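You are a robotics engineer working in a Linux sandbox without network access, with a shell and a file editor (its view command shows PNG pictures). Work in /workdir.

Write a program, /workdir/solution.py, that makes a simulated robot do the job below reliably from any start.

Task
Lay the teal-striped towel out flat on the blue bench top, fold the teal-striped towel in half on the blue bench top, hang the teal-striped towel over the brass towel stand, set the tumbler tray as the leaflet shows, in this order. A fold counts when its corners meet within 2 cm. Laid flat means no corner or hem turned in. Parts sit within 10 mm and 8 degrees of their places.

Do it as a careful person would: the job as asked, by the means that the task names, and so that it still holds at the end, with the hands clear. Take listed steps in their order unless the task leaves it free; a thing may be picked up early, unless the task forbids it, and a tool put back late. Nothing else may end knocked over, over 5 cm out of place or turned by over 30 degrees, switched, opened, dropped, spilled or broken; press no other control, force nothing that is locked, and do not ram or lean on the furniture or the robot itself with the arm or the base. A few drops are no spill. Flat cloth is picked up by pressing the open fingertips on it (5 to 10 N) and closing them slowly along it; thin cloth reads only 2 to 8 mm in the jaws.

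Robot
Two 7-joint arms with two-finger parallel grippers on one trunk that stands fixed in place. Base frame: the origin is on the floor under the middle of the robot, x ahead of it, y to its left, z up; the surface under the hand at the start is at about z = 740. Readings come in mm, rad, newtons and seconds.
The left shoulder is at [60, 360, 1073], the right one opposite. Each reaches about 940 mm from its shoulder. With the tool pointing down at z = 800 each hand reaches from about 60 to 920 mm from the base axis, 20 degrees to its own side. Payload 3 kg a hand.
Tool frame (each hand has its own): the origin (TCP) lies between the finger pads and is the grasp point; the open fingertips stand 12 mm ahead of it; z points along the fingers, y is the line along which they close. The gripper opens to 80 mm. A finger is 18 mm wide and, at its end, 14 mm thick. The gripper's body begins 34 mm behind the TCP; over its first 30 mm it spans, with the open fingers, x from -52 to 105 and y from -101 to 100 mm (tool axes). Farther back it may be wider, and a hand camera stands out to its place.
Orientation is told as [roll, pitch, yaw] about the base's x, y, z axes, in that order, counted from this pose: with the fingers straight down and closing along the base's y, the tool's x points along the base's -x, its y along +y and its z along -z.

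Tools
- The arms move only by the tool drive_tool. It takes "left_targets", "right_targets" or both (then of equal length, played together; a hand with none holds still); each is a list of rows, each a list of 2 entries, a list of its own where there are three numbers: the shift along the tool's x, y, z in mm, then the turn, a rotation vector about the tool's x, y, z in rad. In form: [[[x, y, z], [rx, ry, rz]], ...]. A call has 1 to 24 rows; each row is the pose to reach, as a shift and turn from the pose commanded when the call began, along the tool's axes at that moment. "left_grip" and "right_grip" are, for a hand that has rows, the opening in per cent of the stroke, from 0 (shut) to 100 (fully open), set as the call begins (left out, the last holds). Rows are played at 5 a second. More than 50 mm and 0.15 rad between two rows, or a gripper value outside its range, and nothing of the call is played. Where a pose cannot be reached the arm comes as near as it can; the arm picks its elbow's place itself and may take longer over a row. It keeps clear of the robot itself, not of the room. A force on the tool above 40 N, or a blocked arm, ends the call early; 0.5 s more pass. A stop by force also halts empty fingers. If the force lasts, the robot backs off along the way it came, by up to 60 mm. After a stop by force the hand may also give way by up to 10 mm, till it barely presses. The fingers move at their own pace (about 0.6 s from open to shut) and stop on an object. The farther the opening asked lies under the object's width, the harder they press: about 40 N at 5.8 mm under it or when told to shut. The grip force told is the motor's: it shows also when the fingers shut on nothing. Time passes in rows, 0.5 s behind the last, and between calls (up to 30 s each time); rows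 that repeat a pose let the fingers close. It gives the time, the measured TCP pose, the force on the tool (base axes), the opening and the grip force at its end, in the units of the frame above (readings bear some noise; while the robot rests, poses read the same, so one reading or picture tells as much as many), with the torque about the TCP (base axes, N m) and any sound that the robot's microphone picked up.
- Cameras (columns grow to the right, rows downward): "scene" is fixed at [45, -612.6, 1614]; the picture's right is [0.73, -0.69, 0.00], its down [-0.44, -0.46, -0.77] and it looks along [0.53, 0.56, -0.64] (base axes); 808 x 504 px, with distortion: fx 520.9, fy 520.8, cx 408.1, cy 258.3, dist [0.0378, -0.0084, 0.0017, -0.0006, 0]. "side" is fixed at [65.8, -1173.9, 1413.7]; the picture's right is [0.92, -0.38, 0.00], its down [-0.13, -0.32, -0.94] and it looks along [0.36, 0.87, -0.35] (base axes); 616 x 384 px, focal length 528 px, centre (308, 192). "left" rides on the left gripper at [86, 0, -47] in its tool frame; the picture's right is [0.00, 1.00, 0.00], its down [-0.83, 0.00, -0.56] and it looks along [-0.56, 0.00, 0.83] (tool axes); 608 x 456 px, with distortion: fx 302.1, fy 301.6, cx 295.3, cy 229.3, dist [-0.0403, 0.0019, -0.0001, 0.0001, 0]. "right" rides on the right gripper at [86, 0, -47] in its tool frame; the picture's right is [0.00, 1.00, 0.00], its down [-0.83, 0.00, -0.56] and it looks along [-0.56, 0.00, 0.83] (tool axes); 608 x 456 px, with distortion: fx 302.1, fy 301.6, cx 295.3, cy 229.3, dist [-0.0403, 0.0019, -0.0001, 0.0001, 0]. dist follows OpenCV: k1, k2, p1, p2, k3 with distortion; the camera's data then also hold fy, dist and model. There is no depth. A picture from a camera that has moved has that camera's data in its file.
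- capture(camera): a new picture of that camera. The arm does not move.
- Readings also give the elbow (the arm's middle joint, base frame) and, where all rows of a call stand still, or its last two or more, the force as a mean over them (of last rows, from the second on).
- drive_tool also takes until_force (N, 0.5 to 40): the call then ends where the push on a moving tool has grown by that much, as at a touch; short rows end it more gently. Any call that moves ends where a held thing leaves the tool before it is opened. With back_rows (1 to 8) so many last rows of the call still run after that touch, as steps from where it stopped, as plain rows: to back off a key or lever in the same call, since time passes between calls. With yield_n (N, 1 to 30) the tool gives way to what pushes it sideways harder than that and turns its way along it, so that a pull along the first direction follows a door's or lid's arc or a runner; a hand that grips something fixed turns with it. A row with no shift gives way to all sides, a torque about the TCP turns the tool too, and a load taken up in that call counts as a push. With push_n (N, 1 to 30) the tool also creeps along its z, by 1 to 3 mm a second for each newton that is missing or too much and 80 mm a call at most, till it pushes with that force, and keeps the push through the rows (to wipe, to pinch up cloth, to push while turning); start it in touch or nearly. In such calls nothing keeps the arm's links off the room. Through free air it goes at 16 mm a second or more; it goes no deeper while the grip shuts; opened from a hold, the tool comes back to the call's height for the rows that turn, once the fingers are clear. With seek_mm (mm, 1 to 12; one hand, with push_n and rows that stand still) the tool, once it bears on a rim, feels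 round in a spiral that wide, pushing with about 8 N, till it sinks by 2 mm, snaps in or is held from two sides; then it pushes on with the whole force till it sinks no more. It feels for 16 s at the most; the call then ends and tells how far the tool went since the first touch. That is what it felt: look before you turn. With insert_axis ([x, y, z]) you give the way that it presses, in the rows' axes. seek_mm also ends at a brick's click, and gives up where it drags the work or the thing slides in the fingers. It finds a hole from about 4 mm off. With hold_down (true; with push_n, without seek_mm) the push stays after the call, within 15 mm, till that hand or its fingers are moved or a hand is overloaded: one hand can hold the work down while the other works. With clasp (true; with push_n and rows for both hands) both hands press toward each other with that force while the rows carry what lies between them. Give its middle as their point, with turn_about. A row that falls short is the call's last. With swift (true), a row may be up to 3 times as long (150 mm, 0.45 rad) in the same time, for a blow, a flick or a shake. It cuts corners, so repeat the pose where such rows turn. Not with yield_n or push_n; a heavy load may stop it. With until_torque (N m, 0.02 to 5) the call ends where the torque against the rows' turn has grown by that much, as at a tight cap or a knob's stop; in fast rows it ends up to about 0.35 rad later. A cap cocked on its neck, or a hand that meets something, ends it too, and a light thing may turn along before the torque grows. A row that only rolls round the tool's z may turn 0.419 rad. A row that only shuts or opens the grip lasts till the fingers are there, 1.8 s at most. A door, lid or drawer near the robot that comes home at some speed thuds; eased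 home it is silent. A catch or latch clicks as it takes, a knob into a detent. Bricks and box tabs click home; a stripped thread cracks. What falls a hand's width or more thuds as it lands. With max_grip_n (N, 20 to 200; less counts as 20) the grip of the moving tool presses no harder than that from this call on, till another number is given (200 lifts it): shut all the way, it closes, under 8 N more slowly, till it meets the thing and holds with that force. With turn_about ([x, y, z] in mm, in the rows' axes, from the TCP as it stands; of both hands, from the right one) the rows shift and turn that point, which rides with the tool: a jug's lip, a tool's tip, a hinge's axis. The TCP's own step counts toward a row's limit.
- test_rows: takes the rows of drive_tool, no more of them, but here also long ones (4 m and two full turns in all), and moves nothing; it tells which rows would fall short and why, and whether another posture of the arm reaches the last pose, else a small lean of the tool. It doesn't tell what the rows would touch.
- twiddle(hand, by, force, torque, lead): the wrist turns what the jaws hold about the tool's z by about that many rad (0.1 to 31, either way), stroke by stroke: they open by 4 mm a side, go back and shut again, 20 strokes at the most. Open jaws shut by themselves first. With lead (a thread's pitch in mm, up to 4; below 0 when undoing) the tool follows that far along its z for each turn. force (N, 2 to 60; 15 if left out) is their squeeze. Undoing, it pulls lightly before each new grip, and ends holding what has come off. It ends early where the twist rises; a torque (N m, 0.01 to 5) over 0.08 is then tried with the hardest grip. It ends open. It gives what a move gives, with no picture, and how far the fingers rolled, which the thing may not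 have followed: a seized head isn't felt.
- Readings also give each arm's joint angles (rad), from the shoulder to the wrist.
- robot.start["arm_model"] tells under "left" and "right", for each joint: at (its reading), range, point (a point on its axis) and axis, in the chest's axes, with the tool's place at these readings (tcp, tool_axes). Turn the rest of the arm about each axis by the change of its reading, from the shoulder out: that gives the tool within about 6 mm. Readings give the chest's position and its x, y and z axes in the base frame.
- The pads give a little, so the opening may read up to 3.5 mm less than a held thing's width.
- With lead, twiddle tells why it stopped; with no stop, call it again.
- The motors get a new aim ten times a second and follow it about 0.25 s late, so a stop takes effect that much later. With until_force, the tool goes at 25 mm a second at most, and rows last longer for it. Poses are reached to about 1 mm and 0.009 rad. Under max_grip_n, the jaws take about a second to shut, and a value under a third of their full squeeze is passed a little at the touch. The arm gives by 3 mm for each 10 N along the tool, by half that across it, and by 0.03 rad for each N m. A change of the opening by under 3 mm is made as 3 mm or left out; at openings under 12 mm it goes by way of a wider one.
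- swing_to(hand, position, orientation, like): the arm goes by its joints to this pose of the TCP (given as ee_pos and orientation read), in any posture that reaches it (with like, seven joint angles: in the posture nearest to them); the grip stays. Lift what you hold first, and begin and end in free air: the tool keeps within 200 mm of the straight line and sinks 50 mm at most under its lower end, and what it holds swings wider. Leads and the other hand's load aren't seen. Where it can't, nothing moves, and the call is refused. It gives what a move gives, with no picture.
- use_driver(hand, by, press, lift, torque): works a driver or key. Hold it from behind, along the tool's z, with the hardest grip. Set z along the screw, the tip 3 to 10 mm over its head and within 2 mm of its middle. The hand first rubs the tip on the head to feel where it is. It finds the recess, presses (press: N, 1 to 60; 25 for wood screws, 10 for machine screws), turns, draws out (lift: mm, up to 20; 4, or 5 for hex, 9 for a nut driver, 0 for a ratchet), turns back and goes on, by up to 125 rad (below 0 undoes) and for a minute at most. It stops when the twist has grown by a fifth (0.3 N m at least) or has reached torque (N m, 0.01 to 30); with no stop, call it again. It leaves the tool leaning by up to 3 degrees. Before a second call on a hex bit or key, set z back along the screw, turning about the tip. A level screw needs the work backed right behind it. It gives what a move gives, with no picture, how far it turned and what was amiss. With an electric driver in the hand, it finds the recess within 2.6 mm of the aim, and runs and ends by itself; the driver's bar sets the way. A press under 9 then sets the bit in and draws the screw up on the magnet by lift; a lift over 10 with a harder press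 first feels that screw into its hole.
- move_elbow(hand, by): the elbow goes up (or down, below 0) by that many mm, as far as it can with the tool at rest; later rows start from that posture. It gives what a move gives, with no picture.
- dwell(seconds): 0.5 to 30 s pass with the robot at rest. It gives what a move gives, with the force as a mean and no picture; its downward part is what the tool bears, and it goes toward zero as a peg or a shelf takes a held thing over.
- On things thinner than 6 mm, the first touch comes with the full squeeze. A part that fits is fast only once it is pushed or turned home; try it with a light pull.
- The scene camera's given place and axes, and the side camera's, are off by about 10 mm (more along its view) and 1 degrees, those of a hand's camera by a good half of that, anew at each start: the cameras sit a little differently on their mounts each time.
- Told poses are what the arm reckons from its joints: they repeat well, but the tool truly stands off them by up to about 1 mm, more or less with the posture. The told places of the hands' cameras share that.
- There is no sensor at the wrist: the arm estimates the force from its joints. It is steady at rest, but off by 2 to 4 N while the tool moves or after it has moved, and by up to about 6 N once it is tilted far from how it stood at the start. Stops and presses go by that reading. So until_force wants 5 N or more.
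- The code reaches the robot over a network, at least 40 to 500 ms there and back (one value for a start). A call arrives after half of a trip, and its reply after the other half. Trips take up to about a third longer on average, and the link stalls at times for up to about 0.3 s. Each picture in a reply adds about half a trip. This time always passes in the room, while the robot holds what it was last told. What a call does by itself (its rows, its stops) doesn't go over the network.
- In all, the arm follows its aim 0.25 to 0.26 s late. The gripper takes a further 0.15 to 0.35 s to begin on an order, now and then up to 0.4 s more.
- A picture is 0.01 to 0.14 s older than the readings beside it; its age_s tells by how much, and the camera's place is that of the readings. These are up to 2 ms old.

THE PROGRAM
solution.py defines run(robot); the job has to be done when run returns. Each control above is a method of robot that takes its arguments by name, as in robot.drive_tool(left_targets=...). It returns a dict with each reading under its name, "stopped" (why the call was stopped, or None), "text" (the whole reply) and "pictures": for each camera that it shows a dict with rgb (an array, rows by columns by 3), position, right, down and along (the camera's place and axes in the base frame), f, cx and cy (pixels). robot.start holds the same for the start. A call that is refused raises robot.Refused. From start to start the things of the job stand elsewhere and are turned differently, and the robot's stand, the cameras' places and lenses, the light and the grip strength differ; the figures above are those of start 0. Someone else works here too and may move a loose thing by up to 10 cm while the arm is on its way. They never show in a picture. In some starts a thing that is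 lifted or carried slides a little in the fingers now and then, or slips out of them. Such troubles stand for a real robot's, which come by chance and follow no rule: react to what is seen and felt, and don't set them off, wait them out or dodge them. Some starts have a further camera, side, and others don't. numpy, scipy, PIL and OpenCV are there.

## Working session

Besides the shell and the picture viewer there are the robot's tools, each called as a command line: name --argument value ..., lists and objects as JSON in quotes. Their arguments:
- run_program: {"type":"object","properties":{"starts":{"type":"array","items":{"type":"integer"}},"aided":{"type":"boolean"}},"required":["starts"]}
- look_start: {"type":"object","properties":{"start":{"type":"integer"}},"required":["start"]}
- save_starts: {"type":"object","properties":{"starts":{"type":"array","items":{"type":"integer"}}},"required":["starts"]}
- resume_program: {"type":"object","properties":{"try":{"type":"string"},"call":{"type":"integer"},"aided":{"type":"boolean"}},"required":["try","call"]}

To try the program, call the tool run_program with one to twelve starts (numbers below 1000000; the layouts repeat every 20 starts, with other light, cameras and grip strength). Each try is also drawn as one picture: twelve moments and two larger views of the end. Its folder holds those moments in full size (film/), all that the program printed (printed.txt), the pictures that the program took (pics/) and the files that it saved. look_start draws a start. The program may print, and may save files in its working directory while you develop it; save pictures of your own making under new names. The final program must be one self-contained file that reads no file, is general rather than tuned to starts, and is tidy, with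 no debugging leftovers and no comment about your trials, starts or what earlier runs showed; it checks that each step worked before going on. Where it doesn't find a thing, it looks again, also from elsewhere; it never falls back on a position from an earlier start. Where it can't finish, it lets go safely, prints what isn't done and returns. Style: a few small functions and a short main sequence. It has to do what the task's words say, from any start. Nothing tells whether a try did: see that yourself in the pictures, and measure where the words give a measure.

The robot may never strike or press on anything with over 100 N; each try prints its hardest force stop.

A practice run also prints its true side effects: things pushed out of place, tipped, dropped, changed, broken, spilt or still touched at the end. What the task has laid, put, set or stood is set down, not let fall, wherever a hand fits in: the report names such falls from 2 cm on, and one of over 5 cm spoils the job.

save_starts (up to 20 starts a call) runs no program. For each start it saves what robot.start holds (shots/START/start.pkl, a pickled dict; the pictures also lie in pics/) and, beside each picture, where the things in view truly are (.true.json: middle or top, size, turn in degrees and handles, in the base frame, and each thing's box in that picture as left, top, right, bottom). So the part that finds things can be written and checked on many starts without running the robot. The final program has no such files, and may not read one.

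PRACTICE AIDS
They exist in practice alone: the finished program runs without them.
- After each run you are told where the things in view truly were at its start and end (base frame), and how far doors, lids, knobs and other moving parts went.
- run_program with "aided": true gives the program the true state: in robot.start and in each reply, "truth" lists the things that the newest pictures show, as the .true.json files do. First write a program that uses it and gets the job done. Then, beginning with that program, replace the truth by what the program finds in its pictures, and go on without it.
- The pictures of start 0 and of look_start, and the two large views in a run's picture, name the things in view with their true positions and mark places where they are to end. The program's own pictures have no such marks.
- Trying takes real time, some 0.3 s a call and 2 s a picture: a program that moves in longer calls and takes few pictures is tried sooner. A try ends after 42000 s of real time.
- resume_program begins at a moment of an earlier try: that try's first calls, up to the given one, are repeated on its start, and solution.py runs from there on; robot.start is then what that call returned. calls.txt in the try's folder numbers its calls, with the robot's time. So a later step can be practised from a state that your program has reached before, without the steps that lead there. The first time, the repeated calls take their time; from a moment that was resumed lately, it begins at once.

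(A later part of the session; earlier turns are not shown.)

```bash
cd /workdir && cat src/p1.py src/p2.py
```

```text
"""Lay a towel flat, fold it, hang it over its stand, then set the tumbler tray.

Lengths are in mm and angles in degrees, in the base frame. A hand's pose is
[x, y, z, roll, pitch, yaw]; the place of a thing on the bench is [x, y, yaw].
"""
import itertools
from collections import namedtuple
from contextlib import suppress

import cv2
import numpy as np
from scipy.ndimage import maximum_filter1d
from scipy.optimize import least_squares
from scipy.spatial.distance import cdist
from scipy.spatial.transform import Rotation

HANDS = ("left", "right")
SIDE, OTHER = {"left": 1, "right": -1}, {"left": "right", "right": "left"}
SHOULDER = {"left": np.array([60, 360, 1073]), "right": np.array([60, -360, 1073])}
UPPER_ARM, FOREARM = 327, 393
MID_YAW = {"left": -65, "right": 65}       # middle of each wrist's travel
CAMERA = np.array([86, 0, -47])            # hand camera in the tool frame
CAMERA_TILT = 34                           # between its view and the fingers

BENCH = 740
CLOTH = BENCH + 4
TOWEL_LENGTH, TOWEL_WIDTH = 480, 298
INSET = 20                                 # a corner is pinched this far inside both edges
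CREASE_INSET = 42                          # the folded towel is pinched this far from its crease
RAIL, RAIL_LENGTH = BENCH + 213, 360
LEAFLET_SLOPE, LEAFLET_HEIGHT = np.tan(np.radians(30)), 262
TRAY_FLOOR, RING_OFFSET = BENCH + 6, 47    # the rings lie this far from the tray's middle
MAT_RADIUS, MAT_TOP = 38, TRAY_FLOOR + 6
MAT_CENTRE, SLOTS = BENCH + 44, (22, -22)  # where the mats stand in their rack
GLASS_HEIGHT = 85


class Setback(Exception):
    """A step did not come out as it should."""


class OutOfReach(Setback):
    """An arm cannot get where it is needed."""


# ------------------------------------------------------------------ geometry

def unit(yaw):
    return np.array([np.cos(np.radians(yaw)), np.sin(np.radians(yaw))])


def bearing(vector):
    return np.degrees(np.arctan2(vector[1], vector[0]))


def apart(first, second):
    """The distance between two spots, places or poses as seen from above."""
    return np.hypot(first[0] - second[0], first[1] - second[1])


def wrap(angle, middle=0, period=360):
    return (angle - middle + period / 2) % period - period / 2 + middle


def ramp(value, low, high):
    return np.clip((value - low) / (high - low), 0, 1)


def lattice(*ticks):
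    return np.array(list(itertools.product(*ticks)), float)


def rod(start, end, count):
    return np.linspace(start, end, count)


def ring(radius, z, angles=range(0, 360, 20)):
    return np.array([[*(radius * unit(angle)), z] for angle in angles])


def put(points, places):
    """Points of a thing's own frame in the base frame, for one place or many."""
    x, y, yaw = np.moveaxis(np.asarray(places, float)[..., None], -2, 0)
    u, v, z = np.asarray(points, float).T
    cos, sin = np.cos(np.radians(yaw)), np.sin(np.radians(yaw))
    return np.stack(np.broadcast_arrays(x + u * cos - v * sin, y + u * sin + v * cos, z), -1)


def axes_of(pose):
    turn = Rotation.from_euler("xyz", np.asarray(pose)[..., 3:], degrees=True)
    return turn.as_matrix() @ np.diag([-1, 1, -1])


def hand_pose(xy, z, yaw, pitch=0, roll=0):
    return np.array([xy[0], xy[1], z, roll, pitch, yaw], float)


def shifted(pose, dx=0, dy=0, dz=0):
    return np.add(pose, [dx, dy, dz, 0, 0, 0])


def backed_off(pose, distance):
    return shifted(pose, *(-distance * axes_of(pose)[:, 2]))


def viewpoint(xy, distance, yaw=0, tilt=5, aside=0):
    """The hand's pose from which its camera sees a spot of the bench, `tilt` off the vertical
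    and `aside` off the picture's middle, away from the fingers."""
    pose = hand_pose(xy, BENCH, yaw, CAMERA_TILT - aside - tilt)
    ahead, across = unit(CAMERA_TILT - aside)
    return shifted(pose, *(-axes_of(pose) @ (CAMERA + distance * np.array([-across, 0, ahead]))))


# ------------------------------------------------------------------ pictures

class View:
    """A hand camera's picture, with the correction of that camera's mount."""

    def __init__(self, picture, mount=np.zeros(6)):
        told = np.column_stack([picture[key] for key in ("right", "down", "along")])
        self.origin = picture["position"] + told @ mount[3:]
        self.axes = told @ Rotation.from_rotvec(mount[:3]).as_matrix()
        self.lens = np.array([[picture["f"], 0, picture["cx"]],
                              [0, picture.get("fy", picture["f"]), picture["cy"]], [0, 0, 1]])
        self.dist = np.array(picture.get("dist", np.zeros(5)), float)
        self.rgb = np.asarray(picture["rgb"])
        self.maps = {}

    def pixels(self, points):
        x, y, z = np.moveaxis((points - self.origin) @ self.axes, -1, 0)
        x, y = x / np.maximum(z, 1), y / np.maximum(z, 1)
        r2 = np.minimum(x * x + y * y, 3)
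        gain = 1 + self.dist[0] * r2 + self.dist[1] * r2 * r2
        return np.stack([x * gain, y * gain], -1) * np.diag(self.lens)[:2] + self.lens[:2, 2]

    def rays(self, pixels):
        """Unit directions in the camera's own axes."""
        flat = cv2.undistortPoints(pixels.reshape(-1, 1, 2), self.lens, self.dist)[:, 0]
        rays = np.column_stack([flat, np.ones(len(flat))])
        return rays / np.linalg.norm(rays, axis=1, keepdims=True)

    def read(self, image, points):
        """The image's values where the points appear; NaN outside the picture."""
        pixels = self.pixels(points).astype(np.float32).reshape(-1, 2)
        rows = np.resize(pixels, (len(pixels) // 1000 + 1, 1000, 2))
        values = cv2.remap(image, rows, None, cv2.INTER_LINEAR, borderValue=(np.nan,) * 3)
        return values.reshape(-1, *image.shape[2:])[:len(pixels)].reshape(
            points.shape[:-1] + image.shape[2:])

    def logs(self):
        return np.log(cv2.GaussianBlur(self.rgb.astype(np.float32), (0, 0), 0.7) + 2)

    def classify(self, tint, pose, opening):
        """Rate each pixel from 0 to 1 for each material, by its colour against the bench's."""
        logs = self.logs()
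        red, blue = (logs[..., c] - logs[..., 1] - tint[c] for c in (0, 2))
        bench = ramp(np.hypot(red, blue), 0.09, 0.04)
        light = logs[..., 1] - np.median(logs[..., 1][bench >= min(1, bench.max())])
        white = ramp(light + 1.5 * np.clip(red - blue, 0, 0.2), 0.35, 0.55) * ramp(blue, -0.35, -0.25)
        glare = ramp(logs[..., 1], np.log(240), np.log(252)) * ramp(blue, -0.35, -0.25)
        teal = ramp(red - 0.8 * blue, -0.05, -0.25) * ramp(logs[..., 0], np.log(245), np.log(215))
        darker = cv2.morphologyEx(logs[..., 0], cv2.MORPH_BLACKHAT, np.ones((41, 41)))
        warm = ramp(red, 0.12, 0.22) * ramp(blue, -0.25, -0.4)
        mat = warm * ramp(blue, -0.65, -0.95)
        tray = ramp(red, 0.03, 0.07) * ramp(red - blue, 0.45, 0.35) * ramp(light, 0.3, 0.1)
        maps = {"bench": bench * ramp(light, 0.5, 0.35), "teal": teal, "warm": warm,
                "stripe": ramp(red - 0.8 * blue, 0.12, -0.05) * ramp(darker, 0.03, 0.15),
                "striped": cv2.dilate(teal, np.ones((21, 21))),
                "cloth": np.minimum(white + glare + teal, 1),
                "brass": warm * ramp(red, 0.45, 0.35),
                "green": ramp(blue, -0.08, -0.2) * ramp(red, 0.04, -0.04) * (1 - teal),
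                "brown": ramp(red, 0.15, 0.35) * ramp(red + blue, -0.12, 0.02),
                "mat": mat, "tray": tray, "tray or mat": np.maximum(tray, mat)}
        hidden = np.zeros(light.shape, np.float32)
        for side in (1, -1):
            finger = [[x, side * (opening / 2 + y), z] for x in (-12, 12)
                      for y, z in ((-4, 14), (17, 14), (-4, -12), (17, -4), (8, -34), (46, -34))]
            outline = self.pixels(pose[:3] + finger @ axes_of(pose).T).astype(np.int32)
            cv2.fillConvexPoly(hidden, cv2.convexHull(outline), np.nan)
        self.maps = {name: (cv2.GaussianBlur(image, (0, 0), 0.7) + hidden).astype(np.float32)
                     for name, image in maps.items()}
        return self


def bench_tint(views):
    """Log colour of the bench against its green: the bluest wide area in one camera's pictures."""
    spots = lattice(range(250, 900, 10), range(-600, 500, 10), [BENCH])
    colours = np.concatenate([view.read(view.logs(), spots) for view in views])
    colours = (colours - colours[:, 1:2])[~np.isnan(colours[:, 0])]
    blueness = colours[:, 2] - colours[:, 0]
    return np.median(colours[abs(blueness - np.percentile(blueness, 85)) < 0.06], axis=0)


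def match_features(views):
    """Features seen in two views: the two views' numbers and the ray in each."""
    found = []
    for view in views:
        grey = cv2.cvtColor(view.rgb, cv2.COLOR_RGB2GRAY)
        keys, looks = cv2.SIFT_create(1200, contrastThreshold=0.015).detectAndCompute(grey, None)
        found.append((view.rays(cv2.KeyPoint_convert(keys) - 0.25), looks))
    pairs = [(i, j, found[i][0][best.queryIdx], found[j][0][best.trainIdx])
             for i, j in itertools.combinations(range(len(views)), 2)
             for best, second in cv2.BFMatcher().knnMatch(found[i][1], found[j][1], k=2)
             if best.distance < 0.8 * second.distance]
    return [np.array(column) for column in zip(*pairs)]


def calibrate(shots):
    """The mounts that make the matched rays of (hand, picture) shots meet, and where they meet."""
    first, second, ray_a, ray_b = match_features([View(picture) for _, picture in shots])
    spread = np.tile(np.repeat([0.01, 7], 3), 2)

    def meet(guess):
        mounts = dict(zip(HANDS, (guess * spread).reshape(2, 6)))
        views = [View(picture, mounts[hand]) for hand, picture in shots]
        axes, origins = np.array([v.axes for v in views]), np.array([v.origin for v in views])
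        a, b = np.einsum("nij,nj->ni", axes[first], ray_a), np.einsum("nij,nj->ni", axes[second], ray_b)
        base, normal = origins[second] - origins[first], np.cross(a, b)
        size = np.linalg.norm(normal, axis=1)
        s, t = ((np.cross(base, ray) * normal).sum(1) / size ** 2 for ray in (b, a))
        miss = views[0].lens[0, 0] * (base * normal).sum(1) / size / np.hypot(s, t)
        sound = (size > 0.1) & (np.minimum(s, t) > 200) & (np.minimum(s, t) < 1600)
        return miss, sound, origins[first] + a * s[:, None], mounts

    guess = np.zeros(12)
    for gate, scale in ((15, 3), (4, 0.5), (1.5, 0.5)):
        miss, sound = meet(guess)[:2]
        keep = sound & (abs(miss) < gate)
        guess = least_squares(lambda g: np.r_[meet(g)[0][keep] / scale, g], guess, loss="soft_l1").x
    points, mounts = meet(guess)[2:]
    return mounts, points[keep]


# ------------------------------------------------------------ finding things

# A model has a landmark, which must show its material, and cues: each is a material,
# points of the thing that show it and points beside the thing that do not.
Model = namedtuple("Model", "material landmark cues")
Match = namedtuple("Match", "place score")


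def glass_radius(from_mouth):
    return np.interp(from_mouth, [0, GLASS_HEIGHT], [29.5, 23.7])


def glass_points(margin=0):
    return np.concatenate([ring(glass_radius(z) + margin, BENCH + z) for z in (2, 42, 84)])


def glass_model(colour):
    return Model(colour, [0, 0, BENCH + 42], [(colour, glass_points(-3), None)])


def outline_cue(colour, silhouette):
    return colour, np.r_[silhouette(-2), silhouette(-6)], np.r_[silhouette(2), silhouette(6)]


def standing_model(colour, z):
    """The outline of a glass that stands mouth down at a height, seen along its x."""
    def silhouette(margin):
        sides = [ring(glass_radius(up) + margin, z + up, (-90, 90)) for up in range(25, 80, 10)]
        return np.concatenate([ring(glass_radius(85) + margin, z + 85, range(-90, 91, 10)), *sides])
    return Model(colour, [0, 0, z + 85], [outline_cue(colour, silhouette)])


def lying_model(colour):
    """The outline of a glass that lies with its mouth toward its x, seen from above."""
    def silhouette(margin):
        sides = [[GLASS_HEIGHT / 2 - up, side * (glass_radius(up) + margin), BENCH + glass_radius(up)]
                 for up in range(5, 85, 5) for side in (1, -1)]
        ends = lattice(np.array([1, -1]) * (GLASS_HEIGHT / 2 + 2 * margin), range(-18, 19, 6), [BENCH + 27])
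        return np.r_[sides, ends]
    return Model(colour, [0, 0, BENCH + 27], [outline_cue(colour, silhouette)])


def mat_arcs(slots, *radii):
    return np.array([[r * c, slot, MAT_CENTRE + r * s] for slot in slots for r in radii
                     for c, s in map(unit, range(0, 181, 18))]).reshape(-1, 3)


def rack_model(slots):
    return Model("warm", [0, 0, BENCH + 20], [("mat", mat_arcs(slots, 27, 31, 35), mat_arcs(slots, 39, 43))])


def rim_model():
    """A standing mat, seen edge on."""
    return Model("mat", [0, 0, MAT_CENTRE + 36], [("mat", mat_arcs((-2, 0, 2), 36), mat_arcs((-7, -5, 5, 7), 36))])


def mat_model(z):
    return Model("mat", [0, 0, z], [("mat", np.r_[ring(31, z), ring(35, z)], np.r_[ring(39, z), ring(43, z)])])


def outline(half_x, half_y, z, count=10):
    corners = [[half_x * i, half_y * j, z] for i, j in ((1, 1), (-1, 1), (-1, -1), (1, -1), (1, 1))]
    return np.concatenate([rod(a, b, count) for a, b in zip(corners, corners[1:])])


def tray_model():
    def rims(z, *margins):
        return np.concatenate([outline(100 + m, 53 + m, z) for m in margins])
    return Model("tray or mat", [0, 0, TRAY_FLOOR], [("tray", rims(BENCH + 7, -2, -8), rims(BENCH + 4, 3, 9))])


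def stand_points(count):
    ends = [[-RAIL_LENGTH / 2, 0, RAIL], [RAIL_LENGTH / 2, 0, RAIL]]
    return np.concatenate([rod(*ends, count)] + [rod(end, [*end[:2], BENCH + 5], count) for end in ends])


def stand_model():
    skin = np.concatenate([stand_points(10) + offset for offset in 4 * np.r_[np.eye(3), -np.eye(3)]])
    return Model("brass", [0, 0, RAIL], [("brass", skin, None)])


def patch(side, along, across=(3, 9, 16), z=CLOTH):
    """Points of the towel, given from a corner along its long edge and across, in the frame
    of that corner's pinch point: x runs in along the long edge, the hem toward y * side."""
    return (lattice(along, across, [z]) - [INSET, INSET, 0]) * [1, side, 1]


def stripe_cue(side, across):
    return "stripe", patch(side, (19, 22, 42, 63, 73), across), patch(side, (5, 11, 29, 35, 51), across)


def edge_cues(side, size=1, z=CLOTH):
    along, across = size * np.array([6, 14, 24, 34, 46]), size * np.array([4, 9, 14])
    return [("cloth", patch(side, (4, 9), across, z), patch(side, (-4, -9), across, z)),
            ("cloth", patch(side, along, (3, 7), z), patch(side, along, (-3, -7), z))]


def corner_model(side, size=1):
    """A corner that lies flat."""
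    stripes = stripe_cue(side, size * np.array([3, 9, 16]))
    return Model("teal", patch(side, [68], [10])[0], edge_cues(side, size) + [stripes])


def upper_model(side):
    """An upper corner of the fold, whose hem may be rippled where it was held."""
    across = (4, 14, 30, 50, 70)
    hem = "cloth", patch(side, (4, 9), across), patch(side, (-4, -9), across)
< truncated lines 341-365 >
...erial, points):
    """How much each point looks like a material, as a mean over the views that see it."""
    values = np.array([view.read(view.maps[material], points) for view in views])
    seen = ~np.isnan(values)
    return np.where(seen, values, 0).sum(0) / np.maximum(seen.sum(0), min(len(views), 2))


def score(views, cues, places):
    """From 0 to 1; every cue has to fit for a high score."""
    def level(material, points):
        return 0 if points is None else shown(views, material, put(points, places)).mean(-1)
    contrasts = [level(material, on) - level(material, off) for material, on, off in cues]
    return (np.mean(contrasts, axis=0) + np.min(contrasts, axis=0)) / 2


def refine(views, cues, place, turn):
    steps = lattice((0, -1, 1), (0, -1, 1), (0, -1, 1)) * [3, 3, turn]
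    for shrink in 0.85 ** np.arange(16):
        trials = place + steps * shrink
        scores = score(views, cues, trials)
        place = trials[scores.argmax()]
    return Match(place, scores.max())


def search(views, model, spots, yaws=(0,), count=1):
    """The best matches of a model whose landmark is at one of the spots, best first."""
    there = shown(views, model.material, np.column_stack([spots, np.full(len(spots), model.landmark[2])]))
    spots = spots[np.argsort(-there)[:min((there > 0.4).sum(), 2500)]]
    if not len(spots):
        return [Match(np.zeros(3), 0)]
    places = [np.column_stack([spots - put([model.landmark], [0, 0, yaw])[0, :2], np.full(len(spots), yaw)])
              for yaw in yaws]
    scores = np.concatenate([score(views, model.cues, part) for part in places])
    places, matches = np.concatenate(places), []
    for _ in range(count):
        place = places[scores.argmax()]
        matches.append(refine(views, model.cues, place, np.ptp(yaws) / len(yaws) / 2))
        scores[np.linalg.norm(places[:, :2] - place[:2], axis=1) < 50] = -1
    return sorted(matches, key=lambda match: -match.score)


def around(xy, span, step=3):
    ticks = np.arange(-span, span + 1, step)
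    return lattice(ticks, ticks) + xy[:2]


def locate(views, model, guess, span, turn=0):
    """The best match within `span` and `turn` of a guessed place."""
    landmark = put([model.landmark], guess)[0]
    return search(views, model, around(landmark, span), guess[2] + np.linspace(-turn, turn, turn // 4 + 1))[0]


def find_front(views):
    """x of the bench's front edge."""
    xs = np.arange(120, 620, 2)
    spots = lattice(xs, range(-550, 400, 10), [BENCH]).reshape(len(xs), -1, 3)
    blue = np.median(shown(views, "bench", spots), axis=1)
    return xs[np.argmax(blue > 0.3)]


def find_leaflet(points, front):
    """The middle of the leaflet's lower edge with the way it faces, and its half width."""
    points = points[(points[:, 0] > front + 280) & (abs(points[:, 2] - BENCH - 140) < 125)]
    best = np.zeros(len(points), bool)
    for yaw in np.arange(-40, 40, 0.5):
        depth = points[:, :2] @ unit(yaw) - (points[:, 2] - BENCH) * LEAFLET_SLOPE
        near = abs(depth[:, None] - depth[::5]) < 4
        on = near[:, near.sum(0).argmax()]
        if on.sum() > best.sum():
            best, facing, distance = on, yaw, np.median(depth[on])
    if best.sum() < 30:
        raise Setback("the leaflet was not found")
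    low, high = np.percentile(points[best, :2] @ unit(facing + 90), [1, 99])
    middle = distance * unit(facing) + (low + high) / 2 * unit(facing + 90)
    return np.array([*middle, facing]), (high - low) / 2 + 30


# ------------------------------------------------------------------ the robot

def hand_boxes(opening):
    """Boxes in the tool frame round the fingers, their links, body, camera, handle and wrist."""
    half = opening / 2
    return np.array([[[-10, -half - 15, -10], [10, half + 15, 12]],
                     [[-12, -half - 35, -34], [12, half + 35, -10]],
                     [[-52, -101, -110], [35, 101, -34]],
                     [[35, -22, -72], [108, 22, -30]],
                     [[-92, -25, -150], [0, 25, -100]],
                     [[-60, -60, -270], [60, 60, -110]]])


def gripper_points(pose):
    """Points of a gripper's body and camera."""
    points = np.concatenate([lattice(*np.linspace(*box, 4).T) for box in hand_boxes(0)[2:4]])
    return pose[:3] + points @ axes_of(pose).T


PARKED = {hand: hand_pose([420, 450 * SIDE[hand]], BENCH + 380, MID_YAW[hand] / 2) for hand in HANDS}
EASY_POSTURE = [0, -0.3, 0, 2.2, 0, 1.4, 0]
LOAD = np.array([[-34, -34, -72], [34, 34, 22]])      # round a mat or glass in the fingers


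def box_distance(points, low, high):
    """From each point to a box; below zero inside it."""
    beyond = np.maximum(low - points, points - high)
    return np.linalg.norm(np.maximum(beyond, 0), axis=-1) + np.minimum(beyond.max(-1), 0)


def wrist_spots(hand, poses):
    """The wrist lies off the hand's axis, toward the forearm. Gives where that is if the forearm
    comes straight from the shoulder, and where if it comes from a raised elbow."""
    along = axes_of(poses)[..., 2]
    wrist = flange = poses[:, :3] - 207 * along

    def toward(points):
        across = np.cross(along, np.cross(points - flange, along))
        return flange + 88 * across / np.linalg.norm(across, axis=1, keepdims=True)
    for _ in range(4):
        back = (SHOULDER[hand] - wrist).T
        span = np.linalg.norm(back, axis=0)
        bend = np.arccos(np.minimum((span ** 2 + FOREARM ** 2 - UPPER_ARM ** 2) / (2 * FOREARM * span), 1))
        level, up = FOREARM * unit(np.degrees(np.arcsin(back[2] / span) + bend) + 12)
        wrist = toward(wrist + np.column_stack([*level * unit(bearing(back)), up]))
    return toward(SHOULDER[hand]), wrist


def between(waypoints, step=45, turn=7.5):
    """Poses that lead through the waypoints, for one hand or for both, in small enough steps."""
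    poses = []
    for start, end in zip(waypoints, waypoints[1:]):
        change = (end - start).reshape(-1, 6)
        count = max(np.linalg.norm(change[:, :3], axis=1).max() / step, abs(change[:, 3:]).sum(1).max() / turn)
        poses.extend(np.linspace(start, end, int(np.ceil(count)) + 1)[1:])
    return np.array(poses or waypoints[-1:])


def rows_from(start, poses):
    axes = axes_of(start)
    turns = Rotation.from_matrix(axes.T @ axes_of(poses)).as_rotvec()
    return np.stack([(poses[:, :3] - start[:3]) @ axes, turns], 1).tolist()


class Cell:
    """The robot, with what it has found out about its cameras and the bench."""

    def __init__(self, robot):
        self.robot, self.state = robot, dict(robot.start)
        self.mounts, self.tints = {}, {}
        self.shapes = {name: thing.shape for name, thing in THINGS.items()}
        self.shapes["mat"] = ring(MAT_RADIUS, BENCH + 6)
        self.places, self.bodies = {}, {}
        self.front, self.towel, self.lower_corners = None, None, None
        self.load, self.taken_at, self.pinching = None, None, set()
        self.setbacks, self.touch_ups, self.lifts = 0, 0, []

    def pose(self, hand):
        roll, pitch, yaw = np.degrees(self.state[hand + "_orientation"])
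        return np.array([*self.state[hand + "_ee_pos"], roll, pitch, wrap(yaw, MID_YAW[hand])])

    def poses(self, names=HANDS):
        return np.array([self.pose(hand) for hand in names])

    def width(self, hand):
        return self.state[hand + "_width"]

    def picture(self, hand):
        return self.robot.capture(camera=hand)["pictures"][hand]

    def look(self, hand):
        view = View(self.picture(hand), self.mounts[hand])
        return view.classify(self.tints[hand], self.pose(hand), self.width(hand))

    def note(self, name, place):
        self.places[name], self.bodies[name] = place, put(self.shapes[name], place)

    def obstacles(self, without=()):
        return np.concatenate([body for name, body in self.bodies.items() if name not in without])

    def clearance(self, hand, poses, opening, without=()):
        """The least room that the hand and its load have at any of these poses: from the things
        on the bench, from the other gripper, from the pose where the elbow is fully bent and from
        the space low behind the rail, where the forearm would lie on the stand."""
        points, boxes, poses = self.obstacles(without), hand_boxes(opening), np.reshape(poses, (-1, 6))
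        wrists = wrist_spots(hand, poses)
        least = min(cdist(points, np.concatenate(wrists)).min() - 85,
                    (cdist([SHOULDER[hand]], wrists[0]).min() - 195) / 2,
                    (self.places["stand"][1] - wrists[0][poses[:, 2] < RAIL - 40, 1]).min(initial=60))
        if "gripper" not in without:
            points = np.r_[points, gripper_points(self.pose(OTHER[hand]))]
        for pose, axes in zip(poses, axes_of(poses)):
            near = points[np.linalg.norm(points - pose[:3], axis=1) < 340] - pose[:3]
            least = box_distance((near @ axes)[:, None], boxes[:, 0], boxes[:, 1]).min(initial=least)
            if self.load and hand == "right" and self.width(hand) < 65:   # not a mat that is held flat
                least = box_distance(near, *LOAD).min(initial=least)
        return least

    def reaches(self, paths):
        """Whether the hands can follow these waypoints from where they are."""
        poses = between([self.poses(paths), *np.stack(list(paths.values()), 1)], step=1000, turn=100)
        return "short" not in self.robot.test_rows(**self.rows(paths, poses))["text"]

    def rows(self, names, poses):
        return {hand + "_targets": rows_from(self.pose(hand), poses[:, i]) for i, hand in enumerate(names)}

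    def move(self, paths, opening=None, step=45, hold=0, **options):
        """Lead hands through their waypoints, {hand: poses}; tells whether a touch ended it."""
        poses = between([self.poses(paths), *np.stack(list(paths.values()), 1)], step)
        poses = np.concatenate([poses, poses[-1:].repeat(hold, 0)])
        if opening is not None:
            options.update({hand + "_grip": opening / 0.8 for hand in paths})
        for part in np.array_split(poses, -(-len(poses) // 22)):
            catch_up = between([self.poses(paths), part[0]], 48, 8)
            if len(catch_up) > 3:
                break
            self.state.update(self.robot.drive_tool(**self.rows(paths, np.r_[catch_up, part[1:]]), **options))
            stopped = self.state["stopped"]
            if stopped and "until_force" in options and ("as was asked" in stopped or "its limit" in stopped):
                return True
            if stopped:
                raise Setback(stopped)
        missed = np.linalg.norm((self.poses(paths) - poses[-1])[:, :3], axis=1).max()
        if missed > 10 and "push_n" not in options:
            raise OutOfReach("an arm did not reach its pose")
        return False

    def grip(self, hand, opening, hold=2, **options):
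        self.move({hand: [self.pose(hand)]}, opening, hold=hold, **options)

    def route(self, hand, poses):
        """The lowest clear way to the first of these poses from which the arm can follow the rest."""
        start, goal = self.pose(hand), poses[0]

        def via(pose, height, out=0):
            radial = pose[:2] - SHOULDER[hand][:2]
            outward = max(out - np.linalg.norm(radial), 0) * unit(bearing(radial))
            return shifted(pose, *outward, max(height - pose[2], 0))
        middle = (start + goal) / 2
        routes = [[via(start, height, out), via(middle, height, 1.1 * out), via(goal, height, out), goal]
                  for height in (BENCH + 50, BENCH + 180, BENCH + 260, BENCH + 340) for out in (0, 360)]
        opening = self.width(hand)
        ends = max(self.clearance(hand, [start, goal], opening) - 2, -5)
        rooms = np.array([self.clearance(hand, between([start, *route], 25), opening) for route in routes])
        order = np.argsort(-np.minimum(rooms, min(25, ends)), kind="stable")
        return next((routes[i] for i in order[rooms[order] >= min(5, ends)][:3]
                     if self.reaches({hand: routes[i] + list(poses[1:])})), None)

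    def swing(self, hand, pose):
        """Go to a pose by the joints, into the arm's easy posture."""
        with suppress(self.robot.Refused):
            self.state.update(self.robot.swing_to(hand=hand, position=pose[:3].tolist(), like=EASY_POSTURE,
                                                  orientation=np.radians(pose[3:]).tolist()))

    def raise_elbow(self, hand):
        """Bring back an elbow that has swung out sideways, with the hand at rest."""
        elbow, tool = (self.state[hand + part] - SHOULDER[hand] for part in ("_elbow", "_ee_pos"))
        if abs(elbow[:2] @ unit(bearing(tool) + 90)) > 110:
            with suppress(self.robot.Refused):
                self.state.update(self.robot.move_elbow(hand=hand, by=300))

    def relax(self, hand):
        """Untwist the upper arm of a free hand."""
        if abs(self.state[hand + "_joint angles"][2]) > 0.7:
            self.swing(hand, self.pose(hand))

    def unwind(self, hand):
        """Raise the hand, if need be by a swing, and park the arm in its easy posture."""
        pose = self.pose(hand)
        height = max(pose[2], BENCH + 340)
        with suppress(Setback):
            self.move({hand: [shifted(pose, dz=height - pose[2])]})
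        if BENCH + 90 < self.pose(hand)[2] < BENCH + 200:
            self.swing(hand, hand_pose(pose, height, pose[5]))
        if self.pose(hand)[2] > BENCH + 200:
            self.swing(hand, PARKED[hand])

    def go(self, hand, ways, opening, what, without=(), enough=15):
        """Of several lists of waypoints, take the first that has room and is in reach, and travel
        to its beginning. If the arm's posture is in the way, unwind it and try once more."""
        routes = {}

        def usable(way):
            routes[hand] = self.route(hand, way)
            return routes[hand]
        for last in (False, True):
            try:
                way = choose(ways, lambda way: self.clearance(hand, between(way, 25), opening, without),
                             usable, what, enough)
                self.move({hand: routes[hand]}, None if self.load and hand == "right" else opening)
                return way
            except OutOfReach:
                if last:
                    raise
                self.unwind(hand)

    def park(self, hand, dy=0):
        self.go(hand, [[shifted(PARKED[hand], dy=dy)]], 80, "park")
        self.relax(hand)


def choose(options, room, usable, what, enough=15, least=3):
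    """The first usable option with enough room; failing that, the usable one with the most."""
    tight = []
    for option in options:
        space = room(option)
        if space >= enough and usable(option):
            return option
        if least <= space < enough:
            tight.append((-space, len(tight), option))
    for _, _, option in sorted(tight):
        if usable(option):
            return option
    raise OutOfReach("there is no room to " + what)
```

```bash
cd /workdir && cat src/p5.py
```

```text
# ---------------------------------------------------------------- folding it

# The hands' way as they lift the hem: the shares of their shift and turn, least x, z, the share of their lean.
TURN = [(0, 0.1, 400, 850, 0.7), (0.1, 0.3, 430, 910, 0), (0.6, 0.6, 430, 1170, 0), (1, 1, 430, 1235, 0)]
# The hands' way (x from the lower hem, z) as they lay the towel away from the robot and fold it back.
FOLD = [(-45, 1235), (-40, 1212), (50, 1186), (100, 1146), (280, 980)]
FOLD_BACK = [(215, 930), (115, 860)]
FOLD_END = [(56, 800), (32, 774)]
OVERLAP = np.array([-4, -1, -1.4])         # the upper layer has the longer way round the rail
GIVE_WAY = np.array([6, 20, 45, -18, 0, 0])  # the left hand leans out of the right arm's way


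def find_hem(cell):
    """The grasps at the two corners of the flat towel's right hem."""
    guess = put([[0, -160, 0]], cell.towel)[0]
    view = overview(cell, guess, 420)
    near, far = (find_corner(view, corner_model, corner, guess, 200) for corner in (NEAR_RIGHT, FAR_RIGHT))
    if min(near.score, far.score) < 0.45 or abs(apart(near.place, far.place) - HEM_GAP) > 45:
        raise Setback("the towel's hem was not found")
    yaw = bearing(far.place - near.place)
    cell.towel = np.array([*(near.place + far.place)[:2] / 2 + (HALF_TOWEL[1] - INSET) * unit(yaw + 90), yaw])
    return Grasp(corner_model(-1), near.place, -90, drag=16), Grasp(corner_model(1), far.place, 90)


def hem_shift(cell, near, far):
    """The least slide of the towel that gives both hands room at its hem; None if it needs none."""
    def room(shift):
        left = approach("left", near.place + shift, near.turn)
        right = approach("right", far.place + shift, far.turn, 10)
        return min(cell.clearance("left", [*left, left[-1] + GIVE_WAY], near.opening, ["gripper"]),
                   cell.clearance("right", right, far.opening, ["gripper"]))
    back = np.linspace(0, np.clip(near.place[0] - cell.front - 15, 0, 120), 9)
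    shifts = lattice(-back, range(0, 221, 20), [0])
    rooms = np.array([room(shift) for shift in shifts])
    best = np.argmax(np.minimum(rooms, 25) - 0.02 * np.linalg.norm(shifts, axis=1))
    return shifts[best, :2] if rooms[0] < min(12, rooms[best] - 5) else None


def turn_path(cell, place):
    """Lift the towel by its hem and turn it until the hem faces the robot."""
    start, end = held(cell)[0], np.array([*put([[FOLD[0][0], 0, 0]], place)[0, :2], place[2]])
    leans = cell.poses()[:, 3:5]
    waypoints = []
    for moved, turned, least_x, z, lean in TURN:
        middle = start + (end - start) * [moved, moved, turned]
        middle[0] = max(middle[0], least_x)
        waypoints.append(both(middle, 0, z, HEM_GAP - 12, *leans * lean))
    return waypoints + fold_path(place)[:1]


def fold_path(place, steps=FOLD):
    return [both(place, along, z, HEM_GAP - 5) for along, z in steps]


def plan_fold(cell):
    """The place for the middle of the lower hem, with room to pinch the crease later."""
    def path(place):
        return fold_path(place, FOLD + FOLD_BACK + [(10, BENCH + 30), (220, BENCH + 20)])
    places = lattice(max(cell.front + 30, 280) + np.arange(0, 81, 20),
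                     cell.places["stand"][1] - np.array([295, 275, 315, 335]), [0])
    return choose(places, lambda place: path_room(cell, path(place), 66),
                  lambda place: cell.reaches(split(turn_path(cell, place) + fold_path(place))), "fold the towel")


def hem_corners(views, make_model, hem, span, least):
    """The grasps at the left and right corner of a hem that faces the robot, each from its own view."""
    guesses = put([[INSET, HEM_GAP / 2, hem[2]], [INSET, -HEM_GAP / 2, hem[2]]], hem)
    return [relocate(view, Grasp(make_model(side), guess, 90 * side), span, least)
            for view, side, guess in zip(views, (-1, 1), guesses)]


def spots_of(grasps):
    return np.array([grasp.place[:2] for grasp in grasps])


def hem_place(grasps):
    left, right = spots_of(grasps)
    yaw = bearing(left - right) - 90
    return np.array([*((left + right) / 2 - INSET * unit(yaw)), yaw])


def lay_lower_half(cell):
    """Lay the lower half of the held towel down, anew if its hem is not straight; gives its corners."""
    for _ in range(3):
        hem = plan_fold(cell)
        carry(cell, turn_path(cell, hem), hold=4)
        carry(cell, fold_path(hem), step=42)
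        cell.raise_elbow("left")
        carry(cell, fold_path(hem, FOLD_BACK), step=20)
        views = [cell.look(hand) for hand in HANDS]
        with suppress(Setback):
            lower = hem_corners(views, corner_model, hem, 60, 0.5)
            blunt = [bluntness(view, grasp.place, side) for view, grasp, side in zip(views, lower, (-1, 1))]
            gap = np.linalg.norm(np.subtract(*spots_of(lower)))
            DEBUG(cell, "lower", hem, hem_place(lower), np.array(blunt), gap.round())
            if max(blunt) < BLUNT and abs(gap - HEM_GAP) < 15:
                return lower
    raise Setback("a corner of the hem stays turned in")


def fold_over(cell):
    """Fold the held hem onto the other, whose corners are noted before they get covered."""
    cell.lower_corners = None
    lower = lay_lower_half(cell)
    cell.towel = hem_place(lower)
    carry(cell, fold_path(cell.towel + OVERLAP, FOLD_END), step=15)
    cell.lower_corners = spots_of(lower)
    release(cell, -unit(cell.towel[2]))


def upper_corners(cell):
    """A view of the folded towel, and the grasps at its two upper corners."""
    view = overview(cell, put([[100, 0, 0]], cell.towel)[0], 380 + 40 * (cell.setbacks % 3))
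    return view, hem_corners([view, view], upper_model, cell.towel, 120, 0.4)


def refold(cell, upper):
    for hand, grasp in zip(HANDS, upper):
        pinch(cell, hand, grasp._replace(model=corner_model(-SIDE[hand])))
    fold_over(cell)


def check_fold(cell):
    """Tells whether the corners of the fold meet; if not, folds it anew."""
    upper = upper_corners(cell)[1]
    DEBUG(cell, "fold error", (spots_of(upper) - cell.lower_corners).ravel(), cell.towel)
    if np.linalg.norm(spots_of(upper) - cell.lower_corners, axis=1).max() < 15:
        return True
    return refold(cell, upper)


def fold_step(cell):
    """Tells whether the towel lies folded hem to hem; if not, does the next thing toward that."""
    if cell.lower_corners is not None:
        return check_fold(cell)
    near, far = find_hem(cell)
    shift = hem_shift(cell, near, far)
    if shift is not None:
        spot = put([[0, -110, 0]], cell.towel)[0, :2]
        cell.towel = cell.towel + [*shift, 0]
        return slide(cell, "left", [(spot, spot + shift)], 70)
    pinch(cell, "left", near, (0, 10))
    cell.move({"left": [cell.pose("left") + GIVE_WAY]})
    cell.raise_elbow("left")
    pinch(cell, "right", far, (10, 0, 20))
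    return fold_over(cell)


# ---------------------------------------------------------------- hanging it

# The cloth's way over the rail: how far on its near side (-y), z, the turn against the rail and
# the share of the left hand's lean.
DRAPE = [(140, 1180, 0, 0), (-36, 1180, 5, 0), (-36, 1090, 5, 0), (-16, 1018, 0, 0.15),
         (20, 1006, 0, 0.4), (48, 976, 0, 0.75), (54, 938, 0, 1)]


def drape_path(cell, gap, lean, roll):
    """Poses in which the cloth leaves both hands' fingertips along one line. At a far stand
    the hands lean away from the robot, for reach."""
    stand = cell.places["stand"]
    far = ramp(stand[0], 560, 710)
    waypoints = []
    for aside, z, turn, share in DRAPE:
        place = put([[-15 * far, -aside, stand[2] - 90 + turn]], stand)[0]
        poses = both(place, 0, z, gap, (-lean * share, far * (20 - 10 * share)), (roll, 0))
        poses[1, 5] -= 20 * far
        waypoints.append(np.array([backed_off(pose, 20) for pose in poses]))
    return waypoints


def hang_path(cell, lean, roll):
    """Lift the towel by its crease, turn it along the rail, drape it and draw back."""
    start, gap = held(cell)
    drape = drape_path(cell, gap - 4, lean, roll)
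    lift = both(start, -30, 950, gap - 2)
    end = np.array([*drape[0][:, :2].mean(0), -90])
    turn = [both(start + (end - start) * [1, moved, turned], -20, z, gap - 4, *drape[0][:, 3:5] * turned)
            for moved, turned, z in ((0.2, 0.3, 1100), (0.5, 0.65, 1170))]
    return [lift] + turn + drape + [np.array([backed_off(pose, 70) for pose in drape[-1]])]


def lift_to_rail(cell):
    """Bring the held towel across the rail, the right hand leaning no more than its reach calls
    for; gives the rest of the way."""
    rolls = (32, 45, 60, 75) if apart(cell.places["stand"], SHOULDER["right"]) < 985 else (75,)
    first = 0
    for path in [hang_path(cell, lean, roll) for roll in rolls for lean in (32, 42, 24)]:
        if cell.reaches(split(path[first:])):
            with suppress(OutOfReach):
                carry(cell, path[first:4], least=5, hold=3)
                carry(cell, path[4:5], step=20, least=5, hold=4)
                return path[5:]
            first = 3
    raise OutOfReach("there is no room to hang the towel")


def hangs(cell):
    """Whether the towel covers the rail and none of it lies on the bench beside the stand."""
    stand = cell.places["stand"]
    view = overview(cell, stand, 560)
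    on = lattice(range(-100, 101, 20), (-5, 0, 5), [RAIL + 10])
    off = lattice(range(-120, 121, 20), (-130, -90, 90), [CLOTH])
    DEBUG(cell, "hangs %.2f" % score([view], [("cloth", on, off)], stand))
    return score([view], [("cloth", on, off)], stand) > 0.7


def crease_ends(view, hem):
    """The grasps at the left and right end of the crease; None if it is so crumpled that the
    towel would hang out of balance."""
    along = TOWEL_LENGTH / 2 - CREASE_INSET
    guesses = put([[along, side * HEM_GAP / 2, hem[2] + 180] for side in (1, -1)], hem)
    ends = [relocate(view, Grasp(crease_model(side), guess, 90 * side, 66, 26, 6.5), 60)
            for side, guess in zip((1, -1), guesses)]
    return ends if min((spots_of(ends) - hem[:2]) @ unit(hem[2])) > along - 18 else None


def hang_step(cell):
    """Take the folded towel by its crease, drape it over the rail and tell whether it hangs there."""
    view, upper = upper_corners(cell)
    cell.towel = hem_place(upper)
    ends = crease_ends(view, cell.towel)
    if not ends:
        refold(cell, upper)
        return persist(cell, fold_step, setbacks=3)
    for hand, grasp in zip(HANDS, ends):
        pinch(cell, hand, grasp)
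    *drape, back = lift_to_rail(cell)
    DEBUG(cell, "carried", cell.width("left"), cell.width("right"), cell.pose("right"))
    carry(cell, drape, step=20)
    cell.move(split(drape[-1:]), 40, hold=4)
    cell.pinching.clear()
    cell.move(split([back]), step=15)
    return hangs(cell)
```

resume_program --try "129_start1452" --call 128

```text
start 1452: the program ran to its end; ended at 238 s after 57 calls; force stops 0; side effects: service towel is still touched; picture: runs/140_start1452/film.png
truly, at the start (base frame, mm): 
truly, at the end (base frame, mm): 
{'z': 1180, 'dx': 0, 'yaw': 0} 56
{'z': 1155, 'dx': 0, 'yaw': 0} 52
{'z': 1155, 'dx': 15, 'yaw': 0} 52
{'z': 1155, 'dx': 15, 'yaw': 10} 48
{'z': 1155, 'dx': 15, 'yaw': 20} 44
{'z': 1180, 'dx': 15, 'yaw': 20} 48
{'z': 1155, 'dx': 15, 'yaw': 35} 44
{'z': 1155, 'dx': 25, 'yaw': 35} 44
```

resume_program --try "129_start1443" --call 118

```text
start 1443: the program ran to its end; ended at 252 s after 95 calls; force stops 0; side effects: service towel is still touched; picture: runs/141_start1443/film.png
truly, at the start (base frame, mm): teal-striped towel middle [614.0, 87.0, 760.0], its own corners [[484.0, 23.0, 743.0], [598.0, 62.0, 743.0], [721.0, 75.0, 762.0], [536.0, 245.0, 744.0]], 33% lying open; blue bench top top [815.0, 20.0, 740.0], turned -90.0 degrees; tumbler tray middle [548.0, -314.0, 744.0], turned 85.0 degrees; round mat middle [838.0, -199.0, 784.0], turned -18.0 degrees; tooth glass middle [678.0, -288.0, 783.0], turned -87.0 degrees; round mat middle [824.0, -241.0, 784.0], turned -18.0 degrees; tooth glass middle [719.0, -385.0, 783.0], turned -122.0 degrees
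truly, at the end (base frame, mm): teal-striped towel middle [601.0, 118.0, 748.0], its own corners [[494.0, 261.0, 744.0], [496.0, -33.0, 749.0], [504.0, -33.0, 744.0], [500.0, 267.0, 743.0]], 41% lying open; blue bench top top [815.0, 20.0, 740.0], turned -90.0 degrees; tumbler tray middle [548.0, -314.0, 744.0], turned 85.0 degrees; round mat middle [838.0, -199.0, 784.0], turned -18.0 degrees; tooth glass middle [678.0, -288.0, 783.0], turned -87.0 degrees; round mat middle [824.0, -241.0, 784.0], turned -18.0 degrees; tooth glass middle [719.0, -385.0, 783.0], turned -122.0 degrees; coaster rack middle [833.0, -220.0, 757.0], turned -108.0 degrees; tray leaflet middle [1027.0, -46.0, 873.0], turned -96.0 degrees
{'z': 1180, 'dx': 0, 'yaw': 0} None
{'z': 1155, 'dx': 0, 'yaw': 0} None
{'z': 1155, 'dx': 15, 'yaw': 0} None
{'z': 1155, 'dx': 15, 'yaw': 10} 68
{'z': 1155, 'dx': 15, 'yaw': 20} 60
{'z': 1180, 'dx': 15, 'yaw': 20} 64
{'z': 1155, 'dx': 15, 'yaw': 35} 60
{'z': 1155, 'dx': 25, 'yaw': 35} 60
```

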